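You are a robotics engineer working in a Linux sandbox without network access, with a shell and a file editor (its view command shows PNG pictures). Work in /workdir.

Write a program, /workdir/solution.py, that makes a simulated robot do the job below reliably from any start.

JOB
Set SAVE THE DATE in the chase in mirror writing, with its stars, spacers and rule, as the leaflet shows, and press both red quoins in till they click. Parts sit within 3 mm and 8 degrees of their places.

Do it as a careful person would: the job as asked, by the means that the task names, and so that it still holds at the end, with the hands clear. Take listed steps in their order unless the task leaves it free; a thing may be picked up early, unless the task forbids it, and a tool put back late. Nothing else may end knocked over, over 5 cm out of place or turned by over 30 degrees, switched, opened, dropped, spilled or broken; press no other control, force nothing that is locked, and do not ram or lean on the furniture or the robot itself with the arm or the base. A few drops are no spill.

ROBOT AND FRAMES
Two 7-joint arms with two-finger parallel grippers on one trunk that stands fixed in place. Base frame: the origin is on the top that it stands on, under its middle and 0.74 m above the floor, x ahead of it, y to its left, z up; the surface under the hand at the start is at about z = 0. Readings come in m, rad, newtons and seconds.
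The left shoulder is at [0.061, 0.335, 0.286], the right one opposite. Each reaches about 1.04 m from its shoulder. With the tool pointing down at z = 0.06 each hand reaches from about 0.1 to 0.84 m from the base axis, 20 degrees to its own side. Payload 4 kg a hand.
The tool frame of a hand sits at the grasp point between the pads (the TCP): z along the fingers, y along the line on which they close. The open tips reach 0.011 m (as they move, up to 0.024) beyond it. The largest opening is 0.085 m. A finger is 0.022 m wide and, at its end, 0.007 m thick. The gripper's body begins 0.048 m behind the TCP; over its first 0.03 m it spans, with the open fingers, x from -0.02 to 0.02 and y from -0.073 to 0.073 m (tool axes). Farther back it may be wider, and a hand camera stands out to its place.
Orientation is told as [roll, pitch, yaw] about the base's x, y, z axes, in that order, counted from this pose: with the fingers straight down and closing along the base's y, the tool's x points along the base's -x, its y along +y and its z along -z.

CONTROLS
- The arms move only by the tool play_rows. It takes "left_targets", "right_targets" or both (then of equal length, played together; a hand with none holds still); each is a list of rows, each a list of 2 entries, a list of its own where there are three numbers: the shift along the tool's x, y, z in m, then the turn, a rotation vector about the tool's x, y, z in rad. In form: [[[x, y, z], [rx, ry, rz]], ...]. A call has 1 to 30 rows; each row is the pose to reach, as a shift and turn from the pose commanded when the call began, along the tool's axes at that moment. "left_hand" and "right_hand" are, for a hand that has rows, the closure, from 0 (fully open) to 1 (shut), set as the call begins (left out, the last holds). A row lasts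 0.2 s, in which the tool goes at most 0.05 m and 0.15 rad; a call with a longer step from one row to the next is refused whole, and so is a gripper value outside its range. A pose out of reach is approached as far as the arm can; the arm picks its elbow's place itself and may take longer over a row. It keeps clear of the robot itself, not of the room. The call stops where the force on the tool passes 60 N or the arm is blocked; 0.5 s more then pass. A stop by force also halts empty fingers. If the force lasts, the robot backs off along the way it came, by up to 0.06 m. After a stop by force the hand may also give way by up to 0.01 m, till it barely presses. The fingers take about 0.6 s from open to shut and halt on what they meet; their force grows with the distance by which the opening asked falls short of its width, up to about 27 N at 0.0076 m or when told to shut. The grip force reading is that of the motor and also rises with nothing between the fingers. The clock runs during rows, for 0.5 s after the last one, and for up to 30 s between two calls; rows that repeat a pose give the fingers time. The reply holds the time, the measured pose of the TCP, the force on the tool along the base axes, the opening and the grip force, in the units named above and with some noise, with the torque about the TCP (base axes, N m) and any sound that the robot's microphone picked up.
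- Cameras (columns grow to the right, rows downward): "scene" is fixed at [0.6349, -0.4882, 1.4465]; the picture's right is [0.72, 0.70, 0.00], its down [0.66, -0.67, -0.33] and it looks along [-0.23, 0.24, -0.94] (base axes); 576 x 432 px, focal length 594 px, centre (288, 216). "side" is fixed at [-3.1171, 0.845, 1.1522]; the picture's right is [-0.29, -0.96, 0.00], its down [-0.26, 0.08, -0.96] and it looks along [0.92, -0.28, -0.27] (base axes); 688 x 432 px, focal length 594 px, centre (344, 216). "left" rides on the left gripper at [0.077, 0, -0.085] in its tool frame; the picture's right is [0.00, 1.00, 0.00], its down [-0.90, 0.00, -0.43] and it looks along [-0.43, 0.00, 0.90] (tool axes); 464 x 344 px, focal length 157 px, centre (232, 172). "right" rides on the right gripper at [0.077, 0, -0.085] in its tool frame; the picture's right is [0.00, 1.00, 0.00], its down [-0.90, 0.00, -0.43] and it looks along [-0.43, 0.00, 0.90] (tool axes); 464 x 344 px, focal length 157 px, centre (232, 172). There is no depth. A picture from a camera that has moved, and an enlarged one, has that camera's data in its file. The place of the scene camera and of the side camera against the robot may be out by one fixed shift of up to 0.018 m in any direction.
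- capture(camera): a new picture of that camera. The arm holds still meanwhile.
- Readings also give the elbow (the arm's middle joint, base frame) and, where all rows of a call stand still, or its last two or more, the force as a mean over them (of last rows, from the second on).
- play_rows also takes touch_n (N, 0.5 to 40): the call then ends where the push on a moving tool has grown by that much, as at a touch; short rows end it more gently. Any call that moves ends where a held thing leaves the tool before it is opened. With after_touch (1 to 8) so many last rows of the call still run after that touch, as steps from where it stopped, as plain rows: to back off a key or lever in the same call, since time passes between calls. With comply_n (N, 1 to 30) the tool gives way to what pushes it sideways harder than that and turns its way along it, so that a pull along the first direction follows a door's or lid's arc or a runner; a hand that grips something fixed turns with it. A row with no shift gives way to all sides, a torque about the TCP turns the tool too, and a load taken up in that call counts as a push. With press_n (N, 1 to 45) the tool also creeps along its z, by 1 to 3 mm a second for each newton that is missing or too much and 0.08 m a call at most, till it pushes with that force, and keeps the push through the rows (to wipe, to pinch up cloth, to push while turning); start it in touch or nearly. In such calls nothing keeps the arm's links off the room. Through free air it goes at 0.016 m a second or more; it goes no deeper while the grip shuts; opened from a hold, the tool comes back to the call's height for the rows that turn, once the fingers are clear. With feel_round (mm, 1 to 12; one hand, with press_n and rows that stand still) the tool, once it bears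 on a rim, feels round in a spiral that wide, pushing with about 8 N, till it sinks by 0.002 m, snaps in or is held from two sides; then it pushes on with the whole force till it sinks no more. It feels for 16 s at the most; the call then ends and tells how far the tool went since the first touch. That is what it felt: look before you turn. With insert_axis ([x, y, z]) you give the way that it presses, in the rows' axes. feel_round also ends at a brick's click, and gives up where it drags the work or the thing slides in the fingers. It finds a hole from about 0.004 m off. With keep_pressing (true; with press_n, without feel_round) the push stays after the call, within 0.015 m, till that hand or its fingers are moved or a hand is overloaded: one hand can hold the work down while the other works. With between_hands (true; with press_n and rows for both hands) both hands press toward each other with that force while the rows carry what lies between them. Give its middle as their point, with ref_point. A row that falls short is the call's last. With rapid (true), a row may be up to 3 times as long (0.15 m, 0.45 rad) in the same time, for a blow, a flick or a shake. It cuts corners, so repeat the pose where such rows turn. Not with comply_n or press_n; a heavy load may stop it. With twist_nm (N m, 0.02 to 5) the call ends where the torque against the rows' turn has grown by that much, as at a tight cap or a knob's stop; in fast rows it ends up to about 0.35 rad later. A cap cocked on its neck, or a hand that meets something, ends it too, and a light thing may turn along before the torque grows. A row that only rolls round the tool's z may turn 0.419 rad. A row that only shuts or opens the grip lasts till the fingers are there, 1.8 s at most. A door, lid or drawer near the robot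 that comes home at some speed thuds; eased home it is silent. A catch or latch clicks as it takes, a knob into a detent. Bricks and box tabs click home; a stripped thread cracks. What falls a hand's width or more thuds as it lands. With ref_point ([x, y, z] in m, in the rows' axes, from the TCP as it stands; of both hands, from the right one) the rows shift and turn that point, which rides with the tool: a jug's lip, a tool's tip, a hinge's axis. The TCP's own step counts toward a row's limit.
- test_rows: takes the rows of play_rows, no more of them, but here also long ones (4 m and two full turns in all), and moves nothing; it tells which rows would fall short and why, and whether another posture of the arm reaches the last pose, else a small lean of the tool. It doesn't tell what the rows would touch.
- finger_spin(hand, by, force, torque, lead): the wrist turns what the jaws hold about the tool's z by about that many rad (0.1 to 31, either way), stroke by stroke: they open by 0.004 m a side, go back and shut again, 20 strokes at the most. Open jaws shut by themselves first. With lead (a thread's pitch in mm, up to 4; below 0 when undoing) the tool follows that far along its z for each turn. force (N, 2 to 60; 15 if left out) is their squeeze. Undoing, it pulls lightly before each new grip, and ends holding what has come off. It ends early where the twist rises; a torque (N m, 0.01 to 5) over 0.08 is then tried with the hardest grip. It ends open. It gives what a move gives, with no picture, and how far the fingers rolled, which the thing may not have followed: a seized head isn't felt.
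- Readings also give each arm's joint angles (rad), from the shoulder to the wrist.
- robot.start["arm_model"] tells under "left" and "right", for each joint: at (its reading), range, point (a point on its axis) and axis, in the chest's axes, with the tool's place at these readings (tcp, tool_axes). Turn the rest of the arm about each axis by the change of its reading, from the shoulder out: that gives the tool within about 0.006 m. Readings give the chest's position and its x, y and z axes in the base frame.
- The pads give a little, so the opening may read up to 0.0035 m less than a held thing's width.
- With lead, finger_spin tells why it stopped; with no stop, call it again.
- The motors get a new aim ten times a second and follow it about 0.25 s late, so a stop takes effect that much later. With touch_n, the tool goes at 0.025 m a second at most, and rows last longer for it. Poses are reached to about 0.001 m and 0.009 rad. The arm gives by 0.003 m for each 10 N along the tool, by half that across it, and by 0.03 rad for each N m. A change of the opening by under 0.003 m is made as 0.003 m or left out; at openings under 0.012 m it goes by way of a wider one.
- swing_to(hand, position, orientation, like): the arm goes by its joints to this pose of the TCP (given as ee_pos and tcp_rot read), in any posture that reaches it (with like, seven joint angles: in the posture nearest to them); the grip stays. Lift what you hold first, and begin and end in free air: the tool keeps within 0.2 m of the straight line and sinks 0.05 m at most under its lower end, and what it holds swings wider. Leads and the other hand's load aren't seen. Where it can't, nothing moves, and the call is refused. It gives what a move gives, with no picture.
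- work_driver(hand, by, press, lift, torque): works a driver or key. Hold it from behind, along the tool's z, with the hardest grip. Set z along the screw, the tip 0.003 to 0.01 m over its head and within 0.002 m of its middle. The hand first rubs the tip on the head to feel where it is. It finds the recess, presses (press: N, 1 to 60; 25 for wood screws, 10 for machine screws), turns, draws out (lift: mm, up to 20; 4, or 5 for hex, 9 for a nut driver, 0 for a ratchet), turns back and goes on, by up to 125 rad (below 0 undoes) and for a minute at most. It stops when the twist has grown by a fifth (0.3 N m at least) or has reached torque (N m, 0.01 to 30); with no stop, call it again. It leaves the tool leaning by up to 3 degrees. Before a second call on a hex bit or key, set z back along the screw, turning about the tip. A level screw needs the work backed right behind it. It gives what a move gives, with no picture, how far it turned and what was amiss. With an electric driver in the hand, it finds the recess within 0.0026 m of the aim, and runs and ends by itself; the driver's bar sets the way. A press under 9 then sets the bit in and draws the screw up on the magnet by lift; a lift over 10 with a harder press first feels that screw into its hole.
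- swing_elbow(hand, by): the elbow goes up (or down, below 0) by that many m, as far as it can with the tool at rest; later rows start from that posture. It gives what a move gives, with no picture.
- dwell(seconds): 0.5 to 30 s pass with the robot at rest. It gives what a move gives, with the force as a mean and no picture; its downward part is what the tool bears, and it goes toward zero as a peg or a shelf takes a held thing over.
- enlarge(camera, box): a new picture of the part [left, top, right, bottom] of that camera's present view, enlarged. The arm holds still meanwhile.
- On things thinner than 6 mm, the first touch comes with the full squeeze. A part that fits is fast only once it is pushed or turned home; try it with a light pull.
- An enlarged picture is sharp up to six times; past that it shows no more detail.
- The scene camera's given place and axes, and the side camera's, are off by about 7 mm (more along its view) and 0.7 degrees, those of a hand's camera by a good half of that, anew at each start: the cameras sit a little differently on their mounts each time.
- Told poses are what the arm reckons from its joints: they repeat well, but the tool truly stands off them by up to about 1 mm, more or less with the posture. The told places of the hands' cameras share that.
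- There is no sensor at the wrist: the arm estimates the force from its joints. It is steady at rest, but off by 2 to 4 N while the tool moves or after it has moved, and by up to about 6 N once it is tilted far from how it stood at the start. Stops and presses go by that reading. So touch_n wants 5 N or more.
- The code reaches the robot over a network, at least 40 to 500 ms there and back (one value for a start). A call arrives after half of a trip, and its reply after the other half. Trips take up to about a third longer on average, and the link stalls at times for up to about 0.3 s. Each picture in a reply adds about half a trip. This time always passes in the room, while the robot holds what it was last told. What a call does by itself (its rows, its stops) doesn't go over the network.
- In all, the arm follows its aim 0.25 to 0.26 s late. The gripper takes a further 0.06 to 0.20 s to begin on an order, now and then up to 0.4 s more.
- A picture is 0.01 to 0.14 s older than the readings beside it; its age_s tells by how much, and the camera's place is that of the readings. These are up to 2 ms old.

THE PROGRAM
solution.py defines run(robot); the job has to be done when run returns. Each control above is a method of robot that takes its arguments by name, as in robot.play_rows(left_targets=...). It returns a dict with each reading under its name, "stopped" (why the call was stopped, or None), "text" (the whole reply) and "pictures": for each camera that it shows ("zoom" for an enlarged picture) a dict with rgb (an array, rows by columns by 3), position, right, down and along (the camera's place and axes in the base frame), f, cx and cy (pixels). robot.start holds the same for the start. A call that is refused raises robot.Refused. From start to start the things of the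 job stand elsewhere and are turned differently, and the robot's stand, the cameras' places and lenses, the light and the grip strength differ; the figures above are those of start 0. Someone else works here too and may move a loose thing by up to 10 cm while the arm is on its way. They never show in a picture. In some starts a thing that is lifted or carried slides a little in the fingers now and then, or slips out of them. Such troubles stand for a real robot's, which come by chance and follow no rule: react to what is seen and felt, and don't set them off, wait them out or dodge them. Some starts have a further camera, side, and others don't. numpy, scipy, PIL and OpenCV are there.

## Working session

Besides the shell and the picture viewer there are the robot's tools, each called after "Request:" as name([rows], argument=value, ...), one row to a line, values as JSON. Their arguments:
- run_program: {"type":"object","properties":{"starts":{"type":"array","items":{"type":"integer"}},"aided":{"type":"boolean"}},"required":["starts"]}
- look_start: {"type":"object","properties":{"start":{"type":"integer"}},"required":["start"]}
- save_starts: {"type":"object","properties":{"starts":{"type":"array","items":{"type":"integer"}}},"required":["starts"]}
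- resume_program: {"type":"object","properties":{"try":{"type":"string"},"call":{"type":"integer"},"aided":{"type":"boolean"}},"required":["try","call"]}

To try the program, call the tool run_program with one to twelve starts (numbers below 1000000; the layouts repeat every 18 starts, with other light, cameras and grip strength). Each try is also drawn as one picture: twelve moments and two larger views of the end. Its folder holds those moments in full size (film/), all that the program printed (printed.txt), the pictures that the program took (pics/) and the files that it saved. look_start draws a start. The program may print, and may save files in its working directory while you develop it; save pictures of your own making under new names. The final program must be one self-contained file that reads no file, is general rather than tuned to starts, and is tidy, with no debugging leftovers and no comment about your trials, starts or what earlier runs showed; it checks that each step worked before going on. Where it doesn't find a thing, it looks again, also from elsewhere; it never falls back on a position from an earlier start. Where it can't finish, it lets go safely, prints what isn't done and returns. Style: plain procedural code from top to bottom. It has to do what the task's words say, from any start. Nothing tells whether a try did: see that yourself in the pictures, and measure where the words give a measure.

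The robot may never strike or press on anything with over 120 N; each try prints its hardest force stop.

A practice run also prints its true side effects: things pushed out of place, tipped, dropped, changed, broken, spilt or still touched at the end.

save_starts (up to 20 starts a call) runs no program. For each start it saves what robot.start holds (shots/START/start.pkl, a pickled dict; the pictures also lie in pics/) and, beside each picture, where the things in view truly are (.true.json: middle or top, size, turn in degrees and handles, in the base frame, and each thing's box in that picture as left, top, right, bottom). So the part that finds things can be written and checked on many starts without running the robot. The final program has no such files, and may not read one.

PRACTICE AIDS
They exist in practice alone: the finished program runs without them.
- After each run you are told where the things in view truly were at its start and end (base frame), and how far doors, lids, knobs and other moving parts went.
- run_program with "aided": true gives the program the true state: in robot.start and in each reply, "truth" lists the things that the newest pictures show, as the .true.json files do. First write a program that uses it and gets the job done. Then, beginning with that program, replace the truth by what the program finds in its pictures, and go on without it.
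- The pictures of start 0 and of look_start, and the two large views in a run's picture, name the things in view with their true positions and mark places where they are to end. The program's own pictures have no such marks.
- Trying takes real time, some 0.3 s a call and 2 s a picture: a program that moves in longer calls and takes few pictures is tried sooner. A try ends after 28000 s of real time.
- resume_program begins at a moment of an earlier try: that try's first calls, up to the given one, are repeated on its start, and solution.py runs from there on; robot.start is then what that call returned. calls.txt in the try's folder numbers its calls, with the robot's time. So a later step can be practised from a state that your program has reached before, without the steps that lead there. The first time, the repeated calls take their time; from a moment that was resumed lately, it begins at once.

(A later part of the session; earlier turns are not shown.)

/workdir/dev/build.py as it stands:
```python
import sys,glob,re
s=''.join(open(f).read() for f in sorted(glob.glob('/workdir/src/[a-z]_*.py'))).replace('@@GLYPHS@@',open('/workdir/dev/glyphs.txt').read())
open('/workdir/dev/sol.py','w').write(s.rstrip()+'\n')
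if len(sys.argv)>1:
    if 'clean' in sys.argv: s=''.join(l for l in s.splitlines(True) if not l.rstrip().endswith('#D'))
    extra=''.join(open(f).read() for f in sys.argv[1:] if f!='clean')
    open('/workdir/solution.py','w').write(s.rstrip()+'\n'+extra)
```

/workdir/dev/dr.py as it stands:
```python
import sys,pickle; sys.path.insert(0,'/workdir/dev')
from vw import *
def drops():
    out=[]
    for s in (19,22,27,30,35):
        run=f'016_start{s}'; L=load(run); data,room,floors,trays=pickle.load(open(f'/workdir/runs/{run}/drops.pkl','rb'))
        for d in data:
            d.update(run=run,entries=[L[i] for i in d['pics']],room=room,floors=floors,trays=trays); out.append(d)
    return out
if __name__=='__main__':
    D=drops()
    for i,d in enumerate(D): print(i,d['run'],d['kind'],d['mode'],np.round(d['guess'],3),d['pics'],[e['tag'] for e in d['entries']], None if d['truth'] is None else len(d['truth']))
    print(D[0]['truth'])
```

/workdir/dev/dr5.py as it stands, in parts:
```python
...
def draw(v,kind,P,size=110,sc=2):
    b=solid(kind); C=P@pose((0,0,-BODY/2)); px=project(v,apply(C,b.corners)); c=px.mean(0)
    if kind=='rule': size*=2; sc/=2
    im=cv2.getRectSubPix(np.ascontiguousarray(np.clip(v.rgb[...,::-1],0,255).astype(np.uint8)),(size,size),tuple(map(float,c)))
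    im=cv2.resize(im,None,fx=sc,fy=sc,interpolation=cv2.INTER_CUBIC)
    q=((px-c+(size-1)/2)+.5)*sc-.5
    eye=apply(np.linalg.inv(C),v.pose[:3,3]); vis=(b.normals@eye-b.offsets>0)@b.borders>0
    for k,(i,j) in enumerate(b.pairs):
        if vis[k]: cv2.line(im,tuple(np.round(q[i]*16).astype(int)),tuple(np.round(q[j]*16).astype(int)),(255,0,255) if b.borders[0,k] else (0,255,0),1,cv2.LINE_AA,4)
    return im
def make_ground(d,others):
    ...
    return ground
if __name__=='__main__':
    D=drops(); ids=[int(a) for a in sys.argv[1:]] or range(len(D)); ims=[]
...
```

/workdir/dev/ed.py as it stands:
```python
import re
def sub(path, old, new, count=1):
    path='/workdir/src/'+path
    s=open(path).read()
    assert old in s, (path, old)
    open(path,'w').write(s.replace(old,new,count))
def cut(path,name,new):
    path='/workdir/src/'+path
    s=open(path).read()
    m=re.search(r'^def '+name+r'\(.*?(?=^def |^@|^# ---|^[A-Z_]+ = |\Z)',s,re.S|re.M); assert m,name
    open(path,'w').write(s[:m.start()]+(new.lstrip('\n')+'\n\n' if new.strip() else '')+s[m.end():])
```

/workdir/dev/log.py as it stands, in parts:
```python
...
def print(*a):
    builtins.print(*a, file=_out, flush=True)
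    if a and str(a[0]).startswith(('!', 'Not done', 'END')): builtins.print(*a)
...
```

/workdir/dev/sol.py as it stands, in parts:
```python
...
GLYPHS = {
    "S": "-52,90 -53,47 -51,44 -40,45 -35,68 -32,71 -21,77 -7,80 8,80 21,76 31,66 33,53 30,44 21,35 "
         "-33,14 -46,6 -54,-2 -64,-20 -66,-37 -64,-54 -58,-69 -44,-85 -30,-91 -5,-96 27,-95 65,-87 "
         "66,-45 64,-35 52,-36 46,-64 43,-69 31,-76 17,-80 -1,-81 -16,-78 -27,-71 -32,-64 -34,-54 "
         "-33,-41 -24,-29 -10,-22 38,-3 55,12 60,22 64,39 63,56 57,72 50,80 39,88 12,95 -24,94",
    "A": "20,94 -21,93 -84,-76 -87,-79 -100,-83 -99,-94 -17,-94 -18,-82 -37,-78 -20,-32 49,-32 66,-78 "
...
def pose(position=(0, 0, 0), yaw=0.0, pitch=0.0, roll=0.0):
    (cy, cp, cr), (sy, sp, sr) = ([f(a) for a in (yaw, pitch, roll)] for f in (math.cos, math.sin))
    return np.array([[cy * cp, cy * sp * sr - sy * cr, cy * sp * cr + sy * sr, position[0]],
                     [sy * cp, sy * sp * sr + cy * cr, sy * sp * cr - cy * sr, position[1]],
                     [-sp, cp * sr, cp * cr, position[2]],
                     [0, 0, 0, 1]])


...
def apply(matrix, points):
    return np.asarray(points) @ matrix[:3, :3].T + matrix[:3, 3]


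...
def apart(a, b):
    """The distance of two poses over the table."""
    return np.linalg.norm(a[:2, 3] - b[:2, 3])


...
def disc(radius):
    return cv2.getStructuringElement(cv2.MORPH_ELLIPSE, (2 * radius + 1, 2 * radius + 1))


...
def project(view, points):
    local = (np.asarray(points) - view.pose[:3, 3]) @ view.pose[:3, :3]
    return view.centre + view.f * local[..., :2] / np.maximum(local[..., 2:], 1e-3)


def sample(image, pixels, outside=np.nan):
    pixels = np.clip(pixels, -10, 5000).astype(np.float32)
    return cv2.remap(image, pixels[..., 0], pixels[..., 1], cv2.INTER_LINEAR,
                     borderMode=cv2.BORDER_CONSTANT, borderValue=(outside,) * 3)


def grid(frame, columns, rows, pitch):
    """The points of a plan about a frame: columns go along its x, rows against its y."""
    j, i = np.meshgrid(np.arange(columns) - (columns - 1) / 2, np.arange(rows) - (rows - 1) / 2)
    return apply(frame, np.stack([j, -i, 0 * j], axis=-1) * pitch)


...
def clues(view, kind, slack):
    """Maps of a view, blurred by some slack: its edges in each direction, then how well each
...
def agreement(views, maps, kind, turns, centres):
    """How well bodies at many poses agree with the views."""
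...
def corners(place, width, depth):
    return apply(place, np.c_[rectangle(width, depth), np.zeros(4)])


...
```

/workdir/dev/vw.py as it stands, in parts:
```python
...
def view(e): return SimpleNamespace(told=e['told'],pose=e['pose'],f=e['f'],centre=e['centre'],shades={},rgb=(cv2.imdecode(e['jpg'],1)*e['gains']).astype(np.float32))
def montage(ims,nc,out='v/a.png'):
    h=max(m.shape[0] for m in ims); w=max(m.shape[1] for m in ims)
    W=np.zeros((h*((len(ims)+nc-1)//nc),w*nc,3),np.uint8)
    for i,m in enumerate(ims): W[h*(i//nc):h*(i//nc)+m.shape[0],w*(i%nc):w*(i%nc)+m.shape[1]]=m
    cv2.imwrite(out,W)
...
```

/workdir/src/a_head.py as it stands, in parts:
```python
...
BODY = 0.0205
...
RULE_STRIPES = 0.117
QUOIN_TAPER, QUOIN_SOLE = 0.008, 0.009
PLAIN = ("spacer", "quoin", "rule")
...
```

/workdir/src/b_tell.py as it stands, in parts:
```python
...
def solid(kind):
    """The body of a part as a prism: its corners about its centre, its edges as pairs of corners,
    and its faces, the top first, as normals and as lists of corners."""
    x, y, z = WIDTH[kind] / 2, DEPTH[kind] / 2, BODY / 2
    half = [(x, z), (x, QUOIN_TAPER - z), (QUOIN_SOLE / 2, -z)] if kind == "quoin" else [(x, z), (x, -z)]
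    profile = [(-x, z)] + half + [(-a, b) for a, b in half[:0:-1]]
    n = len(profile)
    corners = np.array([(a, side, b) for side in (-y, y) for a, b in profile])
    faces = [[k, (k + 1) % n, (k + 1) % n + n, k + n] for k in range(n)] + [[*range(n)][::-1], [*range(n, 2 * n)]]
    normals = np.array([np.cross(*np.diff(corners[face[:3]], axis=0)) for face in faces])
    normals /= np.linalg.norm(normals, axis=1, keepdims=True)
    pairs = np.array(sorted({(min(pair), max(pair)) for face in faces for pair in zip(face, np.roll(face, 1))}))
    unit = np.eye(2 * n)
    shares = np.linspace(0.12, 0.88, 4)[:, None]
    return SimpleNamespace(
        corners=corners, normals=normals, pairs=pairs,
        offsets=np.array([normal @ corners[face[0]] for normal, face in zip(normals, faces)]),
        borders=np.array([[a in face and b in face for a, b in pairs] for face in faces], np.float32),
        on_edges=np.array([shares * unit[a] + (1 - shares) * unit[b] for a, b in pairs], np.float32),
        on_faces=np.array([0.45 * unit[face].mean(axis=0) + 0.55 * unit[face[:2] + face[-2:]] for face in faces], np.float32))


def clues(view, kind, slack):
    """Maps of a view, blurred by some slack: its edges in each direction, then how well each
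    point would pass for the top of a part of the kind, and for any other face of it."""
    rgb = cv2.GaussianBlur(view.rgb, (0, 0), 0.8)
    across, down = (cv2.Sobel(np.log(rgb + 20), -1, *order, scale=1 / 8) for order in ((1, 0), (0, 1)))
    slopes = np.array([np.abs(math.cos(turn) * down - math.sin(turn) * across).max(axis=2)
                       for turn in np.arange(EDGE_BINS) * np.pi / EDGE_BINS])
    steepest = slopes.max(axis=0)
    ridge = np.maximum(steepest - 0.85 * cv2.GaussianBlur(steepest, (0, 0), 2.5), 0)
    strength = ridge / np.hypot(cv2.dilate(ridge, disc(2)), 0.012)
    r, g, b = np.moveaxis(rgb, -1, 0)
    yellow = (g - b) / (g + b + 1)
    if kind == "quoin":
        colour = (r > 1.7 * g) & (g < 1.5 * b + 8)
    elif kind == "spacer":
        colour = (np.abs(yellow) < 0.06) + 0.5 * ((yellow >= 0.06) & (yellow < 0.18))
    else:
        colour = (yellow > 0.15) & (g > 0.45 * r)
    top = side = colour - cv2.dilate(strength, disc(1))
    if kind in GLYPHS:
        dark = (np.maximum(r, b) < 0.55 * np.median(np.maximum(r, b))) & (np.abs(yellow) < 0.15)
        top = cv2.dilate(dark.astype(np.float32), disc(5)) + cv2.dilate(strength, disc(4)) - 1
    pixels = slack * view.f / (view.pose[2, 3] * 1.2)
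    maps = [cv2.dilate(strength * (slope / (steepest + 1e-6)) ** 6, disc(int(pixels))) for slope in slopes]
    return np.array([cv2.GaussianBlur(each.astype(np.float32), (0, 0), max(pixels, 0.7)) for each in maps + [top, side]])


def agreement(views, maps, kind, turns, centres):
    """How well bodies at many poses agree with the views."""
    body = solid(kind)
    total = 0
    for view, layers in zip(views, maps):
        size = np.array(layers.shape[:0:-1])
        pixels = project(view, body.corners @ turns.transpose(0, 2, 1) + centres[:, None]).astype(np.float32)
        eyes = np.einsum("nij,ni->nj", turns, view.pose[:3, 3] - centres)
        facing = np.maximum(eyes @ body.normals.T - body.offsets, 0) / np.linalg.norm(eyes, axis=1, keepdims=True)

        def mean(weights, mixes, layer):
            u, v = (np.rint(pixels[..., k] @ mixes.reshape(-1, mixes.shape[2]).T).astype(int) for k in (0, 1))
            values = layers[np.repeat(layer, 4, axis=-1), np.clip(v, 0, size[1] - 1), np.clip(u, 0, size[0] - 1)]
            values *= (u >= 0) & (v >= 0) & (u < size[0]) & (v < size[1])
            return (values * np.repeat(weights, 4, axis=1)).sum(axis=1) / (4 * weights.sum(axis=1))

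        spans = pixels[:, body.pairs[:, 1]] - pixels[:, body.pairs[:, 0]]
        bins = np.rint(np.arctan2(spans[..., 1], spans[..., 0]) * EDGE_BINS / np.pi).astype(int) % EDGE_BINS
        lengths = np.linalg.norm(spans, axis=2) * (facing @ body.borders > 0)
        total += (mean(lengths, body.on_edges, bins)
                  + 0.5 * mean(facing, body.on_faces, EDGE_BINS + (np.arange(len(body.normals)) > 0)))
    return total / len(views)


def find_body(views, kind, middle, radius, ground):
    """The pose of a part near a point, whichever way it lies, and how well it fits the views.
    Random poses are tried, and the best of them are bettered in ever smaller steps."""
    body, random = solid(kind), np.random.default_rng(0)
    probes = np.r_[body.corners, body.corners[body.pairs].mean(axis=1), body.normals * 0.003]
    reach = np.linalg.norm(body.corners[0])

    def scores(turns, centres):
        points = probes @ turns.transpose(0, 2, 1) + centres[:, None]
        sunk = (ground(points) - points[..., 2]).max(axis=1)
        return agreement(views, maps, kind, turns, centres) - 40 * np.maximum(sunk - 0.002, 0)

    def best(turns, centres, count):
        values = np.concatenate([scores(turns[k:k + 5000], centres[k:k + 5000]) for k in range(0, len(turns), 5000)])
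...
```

View /workdir/v/a.png

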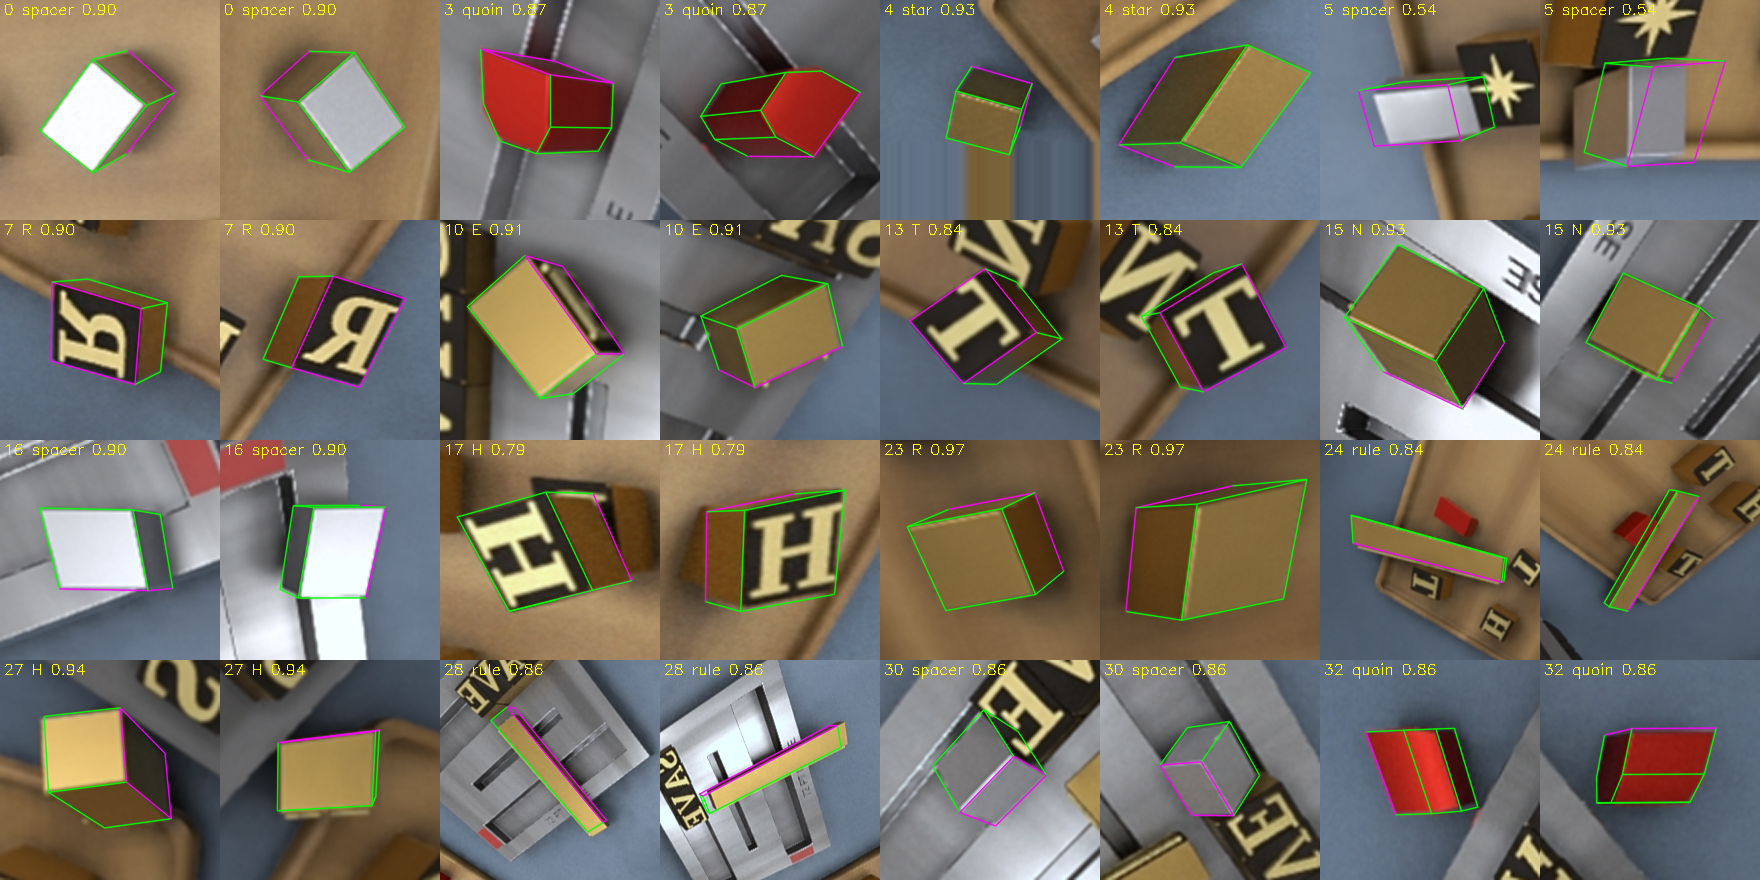

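```bash
cd /workdir; python3 - <<'E'
import sys; sys.path.insert(0,'/workdir/dev')
from ed import *
sub('b_tell.py','''    top = side = colour - cv2.dilate(strength, disc(1))
    if kind in GLYPHS:
        dark = (np.maximum(r, b) < 0.55 * np.median(np.maximum(r, b))) & (np.abs(yellow) < 0.15)
        top = cv2.dilate(dark.astype(np.float32), disc(5)) + cv2.dilate(strength, disc(4)) - 1
    pixels = slack * view.f / (view.pose[2, 3] * 1.2)
''','''    top = side = colour - cv2.dilate(strength, disc(1))
    scale = view.f / (view.pose[2, 3] * 1.2)
    if kind in GLYPHS:
        dark = (np.maximum(r, b) < 0.6 * np.median(np.maximum(r, b))) & (np.abs(yellow) < 0.15)
        dark = cv2.GaussianBlur(dark.astype(np.float32), (0, 0), 0.0015 * scale)
        top, side = np.minimum(4 * dark, 1), side - dark
    pixels = slack * scale
''')
sub('b_tell.py','''        lengths = np.linalg.norm(spans, axis=2) * (facing @ body.borders > 0)
''','''        lengths = np.linalg.norm(spans, axis=2) ** 0.5 * np.abs((facing > 0) @ body.borders).clip(0, 1)
''')
sub('b_tell.py','''    unit = np.eye(2 * n)
''','''    borders = np.array([[a in face and b in face for a, b in pairs] for face in faces], np.float32)
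    for edge in np.flatnonzero(np.linalg.norm(borders.T @ normals, axis=1) > 1.9):
        # A blunt edge shows only in outline, when just one of its faces is in view.
        borders[borders[:, edge].argmax(), edge] = -1
    unit = np.eye(2 * n)
''')
sub('b_tell.py','borders=np.array([[a in face and b in face for a, b in pairs] for face in faces], np.float32),\n        on_edges','borders=borders,\n        on_edges')
sub('b_tell.py','reach = np.linalg.norm(body.corners[0])','reach = np.linalg.norm(np.cross(np.eye(3), body.corners[0]), axis=1)')
E
python3 dev/build.py; cd dev; sed -i 's/vis=(b.normals@eye-b.offsets>0)@b.borders>0/vis=(b.normals@eye-b.offsets>0)@b.borders!=0/' dr5.py; cat > dr6.py <<'E'
from dr5 import *
D=drops()
print([(k,np.round(P[:3,3],3)) for k,P in D[5]['loose'] if math.dist(P[:2,3],D[5]['guess'][:2])<0.08])
for tp,so in ((0.006,0.009),(0.008,0.009),(0.010,0.009),(0.008,0.007),(0.008,0.011),(0.010,0.011),(0.006,0.011)):
    sol.QUOIN_TAPER,sol.QUOIN_SOLE=tp,so; solid.cache_clear(); out=[]
    for i in (3,32):
        d=D[i]; vs=[view(e) for e in d['entries']]
        P,s=find_body(vs,'quoin',d['guess'],0.05,make_ground(d,[])); out.append((round(s,3),np.round(P[:3,2],2)))
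    print(tp,so,out,flush=True)
E
python3 dr6.py
```

```text
[('spacer', array([0.294, 0.345, 0.026])), ('star', array([0.309, 0.325, 0.026]))]
0.006 0.009 [(np.float64(0.917), array([-0.9 , -0.43,  0.02])), (np.float64(0.913), array([ 0.86,  0.5 , -0.04]))]
0.008 0.009 [(np.float64(0.897), array([-0.9 , -0.44,  0.01])), (np.float64(0.93), array([ 0.86,  0.5 , -0.04]))]
0.01 0.009 [(np.float64(0.871), array([-0.89, -0.45,  0.01])), (np.float64(0.937), array([ 0.86,  0.51, -0.05]))]
0.008 0.007 [(np.float64(0.868), array([-0.91, -0.41, -0.01])), (np.float64(0.933), array([ 0.86,  0.51, -0.06]))]
0.008 0.011 [(np.float64(0.886), array([-0.9 , -0.43,  0.01])), (np.float64(0.909), array([ 0.86,  0.51, -0.  ]))]
0.01 0.011 [(np.float64(0.877), array([-0.9 , -0.44,  0.01])), (np.float64(0.92), array([ 0.86,  0.51, -0.01]))]
0.006 0.011 [(np.float64(0.884), array([-0.9 , -0.44,  0.02])), (np.float64(0.885), array([ 0.86,  0.51, -0.04]))]
```

```bash
cd /workdir; sed -i 's/QUOIN_TAPER, QUOIN_SOLE = 0.008, 0.009/QUOIN_TAPER, QUOIN_SOLE = 0.0065, 0.009/' src/a_head.py; python3 dev/build.py; cd dev; cat > dr6.py <<'E'
from dr5 import *
D=drops(); ims=[]
for i in (3,32,25,12):
    d=D[i]; vs=[view(e) for e in d['entries']]
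    P,s=find_body(vs,'quoin',d['guess'],0.05,make_ground(d,[]))
    maps=[clues(v,'quoin',0.0004) for v in vs]; C=P@pose((0,0,-BODY/2))
    print(i,s,np.round(C[:3,3],4),np.round(P[2,:3],2),agreement(vs,maps,'quoin',np.array([C[:3,:3],C[:3,:3]@np.diag([1,-1,-1])]),np.array([C[:3,3]]*2)))
    ims+=[draw(v,'quoin',P,90,3.4) for v in vs]
montage(ims,5,'/workdir/v/a.png')
E
python3 dr6.py
```

```text
3 0.9162376355200497 [ 0.2739 -0.0088  0.02  ] [-0.01 -1.    0.01] [0.91623764 0.63734864]
32 0.9147085344328747 [ 0.446  -0.0848  0.0077] [-1.    0.01 -0.04] [0.91470853 0.73441163]
25 0.8058734191216503 [0.3738 0.0865 0.022 ] [-0.79 -0.61  0.03] [0.80587342 0.65620077]
12 0.8851660711728535 [ 0.396  -0.2815  0.0147] [0.   0.03 1.  ] [0.88516607 0.54046476]
```

View /workdir/v/a.png

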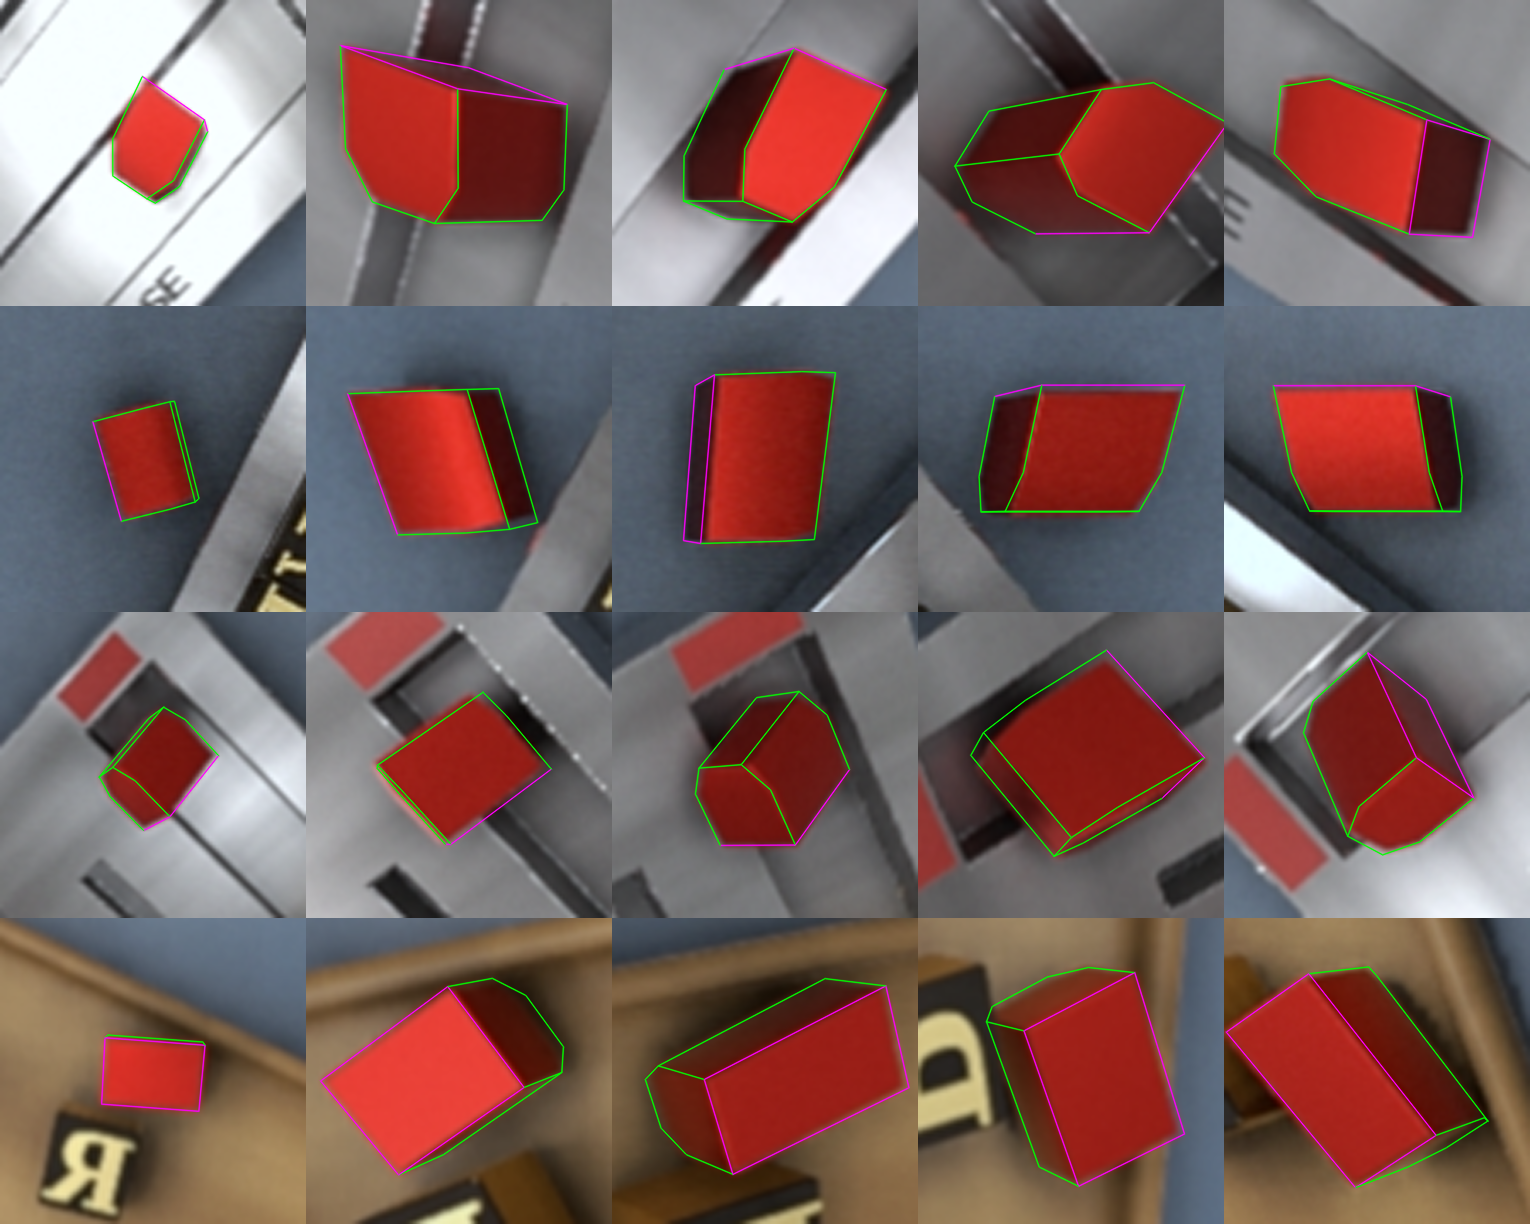

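```bash
cd /workdir/dev; python3 - <<'E'
s=open('dr5.py').read()
a=s.index("if __name__")
s=s[:a]+'''def others_of(D,i):
    d=D[i]; L=list(d['loose'])
    before=D[i-1]['loose'] if i and D[i-1]['run']==d['run'] else []
    same=[p for p in L if p[0]==d['kind'] and math.dist(p[1][:2,3],d['guess'][:2])<0.06 and not any(k==p[0] and apart(p[1],Q)<0.004 for k,Q in before)]
    if same:
        me=min(same,key=lambda p:math.dist(p[1][:2,3],d['guess'][:2])); L=[p for p in L if p is not me]
    return L+[(k,d['chase']@P) for k,P in d['done']]
if __name__=='__main__':
    D=drops(); null='null' in sys.argv; ids=[int(a) for a in sys.argv[1:] if a!='null'] or range(len(D)); ims=[]
    for i in ids:
        d=D[i]; vs=[view(e) for e in d['entries']]; others=others_of(D,i)
        t=time.time(); g=make_ground(d,others); P,s=find_body(vs,d['kind'],d['guess'],0.1,g); t=time.time()-t
        c=apply(P,(0,0,-BODY/2)); s2=0
        if null: P2,s2=find_body(vs,d['kind'],d['guess'],0.1,lambda p:np.where(np.linalg.norm(p[...,:2]-c[:2],axis=-1)<0.008,0.1,g(p)))
        print(i,d['kind'],f"{s:.2f} null {s2:.2f} c {np.round(c*1000,1)} up {np.round(P[2,:3],2)} off {math.dist(c[:2],d['guess'][:2])*1000:.0f} t {t:.1f}",flush=True)
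        for v,Q,ss in ((vs[1],P,s),(vs[3],P2,s2) if null else (vs[3],P,s)):
            m=draw(v,d['kind'],Q,110,1.7); cv2.putText(m,f"{i} {d['kind']} {ss:.2f}",(3,14),0,0.5,(0,255,255),1); ims.append(m)
    montage(ims,10,'/workdir/v/a.png')
'''
open('dr5.py','w').write(s)
E
timeout 570 python3 dr5.py null
```

```text
0 spacer 0.88 null 0.53 c [ 337.6 -240.8   14.6] up [-0.02 -0.01  1.  ] off 12 t 7.0
1 H 0.83 null 0.53 c [ 368.1 -359.4   16.1] up [ 0.01  0.01 -1.  ] off 20 t 6.3
2 A 0.82 null 0.39 c [390.3 -17.4  28.7] up [0.01 0.   1.  ] off 10 t 6.8
3 quoin 0.91 null 0.20 c [273.9  -8.7  20. ] up [-0.01 -1.    0.01] off 36 t 7.8
4 star 0.87 null 0.56 c [ 267.6 -192.1   11.7] up [ 0.01 -0.   -1.  ] off 98 t 6.3
5 spacer 0.88 null 0.54 c [293.  348.3  18.1] up [ 0.01 -0.34 -0.94] off 43 t 6.1
6 O 0.75 null 0.56 c [294.5 139.3  39.3] up [ 0.  0. -1.] off 8 t 6.4
7 R 0.79 null 0.72 c [385.4 127.9  21.8] up [ 0.02 -0.   -1.  ] off 13 t 6.1
8 H 0.79 null 0.65 c [ 313.5 -143.6   28.5] up [-0.   -0.02 -1.  ] off 9 t 6.7
9 spacer 0.92 null 0.68 c [214.7  11.1  27.6] up [-0.01 -0.02  1.  ] off 11 t 6.5
10 E 0.88 null 0.48 c [359.7 -86.3  27.5] up [1.   0.   0.03] off 34 t 6.6
11 star 1.01 null 0.51 c [ 312.5 -444.7   21.1] up [-0. -0.  1.] off 16 t 6.3
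12 quoin 0.89 null 0.20 c [ 395.7 -281.2   14.6] up [ 0.   -0.01  1.  ] off 18 t 8.3
13 T 0.74 null 0.60 c [344.5 162.7  20.2] up [ 0.09 -0.09  0.99] off 17 t 6.5
14 spacer 0.92 null 0.89 c [318.7 281.3  38.2] up [ 0.01 -0.   -1.  ] off 9 t 6.5
15 N 0.92 null 0.46 c [318.9   6.9  25.1] up [ 0.   -0.61 -0.79] off 39 t 6.1
16 spacer 0.87 null 0.61 c [203.9 -82.8  25.3] up [-1.   -0.   -0.01] off 20 t 6.4
17 H 0.79 null 0.53 c [ 322.9 -274.2   39.3] up [-0.01 -0.04 -1.  ] off 15 t 6.6
18 spacer 1.00 null 0.36 c [494.  358.8  21.3] up [-0.01 -0.01  1.  ] off 11 t 5.3
19 E 0.58 null 0.51 c [322.3 142.3  15.7] up [ 0.04 -0.01 -1.  ] off 13 t 6.0
20 star 0.88 null 0.81 c [ 408.5 -192.3   10.7] up [-1.    0.02 -0.02] off 60 t 5.6
21 spacer 0.87 null 0.56 c [354.6 230.6  16.1] up [-0.01  0.    1.  ] off 14 t 5.9
22 spacer 0.95 null 0.64 c [318.   34.2  27.7] up [ 0.02 -0.02 -1.  ] off 10 t 5.8
23 R 0.96 null 0.55 c [ 372.7 -313.5   17.6] up [ 0.01  0.01 -1.  ] off 38 t 6.0
24 rule 0.82 null 0.69 c [ 220.2 -338.1   13.5] up [ 0.07 -1.    0.06] off 26 t 5.3
25 quoin 0.80 null 0.39 c [373.9  86.5  22. ] up [-0.8  -0.6   0.04] off 42 t 7.1
26 N 0.88 null 0.58 c [ 283.6 -193.1   18.8] up [ 0.05 -0.03 -1.  ] off 55 t 6.0
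27 H 0.92 null 0.60 c [ 340.9 -103.1   18.4] up [-0.59  0.78 -0.21] off 26 t 5.5
28 rule 0.79 null 0.72 c [316.5 -39.7  21.3] up [ 0.   -1.   -0.02] off 24 t 5.3
29 A 0.85 null 0.54 c [272.1 352.9  17.2] up [-0.   -1.    0.02] off 14 t 5.4
30 spacer 0.85 null 0.63 c [399.5 -33.4  19.7] up [ 0.83 -0.   -0.56] off 38 t 5.3
31 T 0.77 null 0.49 c [233.  185.1  39.1] up [-0.03 -0.02  1.  ] off 22 t 5.5
32 quoin 0.91 null 0.22 c [446.  -84.7   7.6] up [-1.    0.01 -0.04] off 34 t 6.8
33 D 0.73 null 0.50 c [333.1  65.7  28.1] up [1.   0.02 0.03] off 18 t 5.3
34 R 0.67 null 0.40 c [ 391.3 -472.3   21.3] up [ 0.01 -0.01 -1.  ] off 26 t 5.1
```

View /workdir/v/a.png

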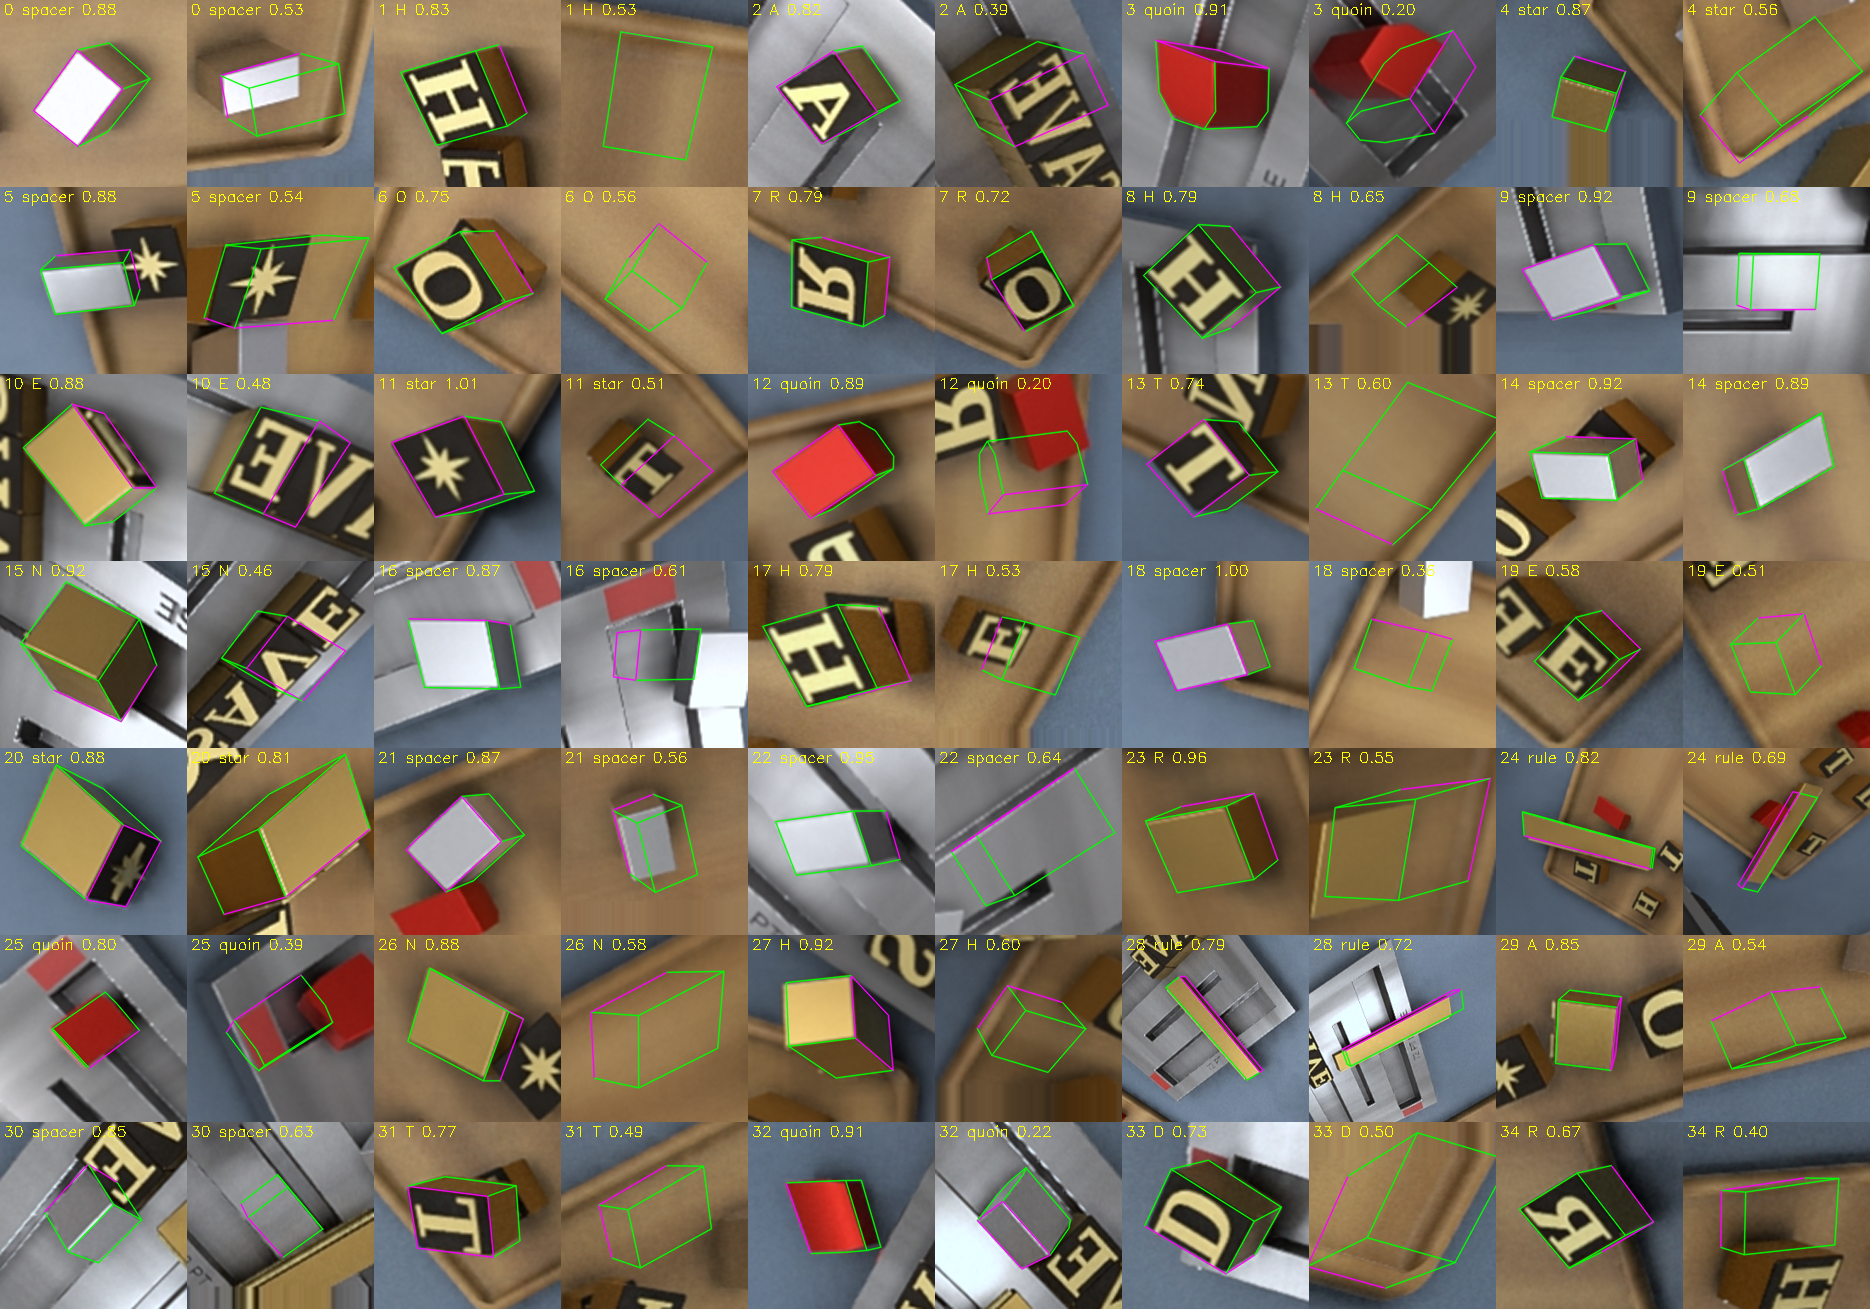

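```bash
cd /workdir/dev; cat > dr4.py <<'E'
from dr import *
from sol import *
D=drops(); ims=[]
for i in (1,8,19,34,33,24):
    d=D[i]; v=view(d['entries'][1]); m=clues(v,d['kind'],0.0004)
    rgb=cv2.GaussianBlur(v.rgb,(0,0),.8); r,g,b=np.moveaxis(rgb,-1,0); med=np.median(np.maximum(r,b))
    P=[P for k,P in d['loose'] if k in GLYPHS and k!='rule']; P.sort(key=lambda P:math.dist(P[:2,3],d['guess'][:2]))
    c=sample(rgb,project(v,grid(P[0],10,12,0.0016))).reshape(-1,3); c=c[np.argsort(c[:,1])]
    print(i,med,c[10],c[40])
    ims+=[np.clip(v.rgb[...,::-1],0,255).astype(np.uint8)]+[np.repeat(np.clip(x,0,255).astype(np.uint8)[...,None],3,2) for x in (m[:12].max(0)*255,m[12]*127+127,m[13]*127+127)]
montage([cv2.resize(m,None,fx=.7,fy=.7,interpolation=cv2.INTER_AREA) for m in ims],4,'/workdir/v/a.png')
E
python3 dr4.py
```

```text
1 161.6143 [46.80313  40.385937 32.34445 ] [78.21518  71.73955  48.641266]
8 121.88057 [40.87621  36.595524 33.938156] [107.432144 101.74283   75.983284]
19 132.44147 [42.79395  36.164722 24.579226] [84.05841  76.23221  51.364685]
34 113.399315 [29.2214   26.379581 23.970425] [33.93946  32.374916 23.713037]
33 139.85611 [38.545624 34.03522  25.217102] [92.36436  85.561035 59.453564]
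24 111.651405 [34.437195 31.983173 29.131618] [58.759346 50.574497 33.304005]
```

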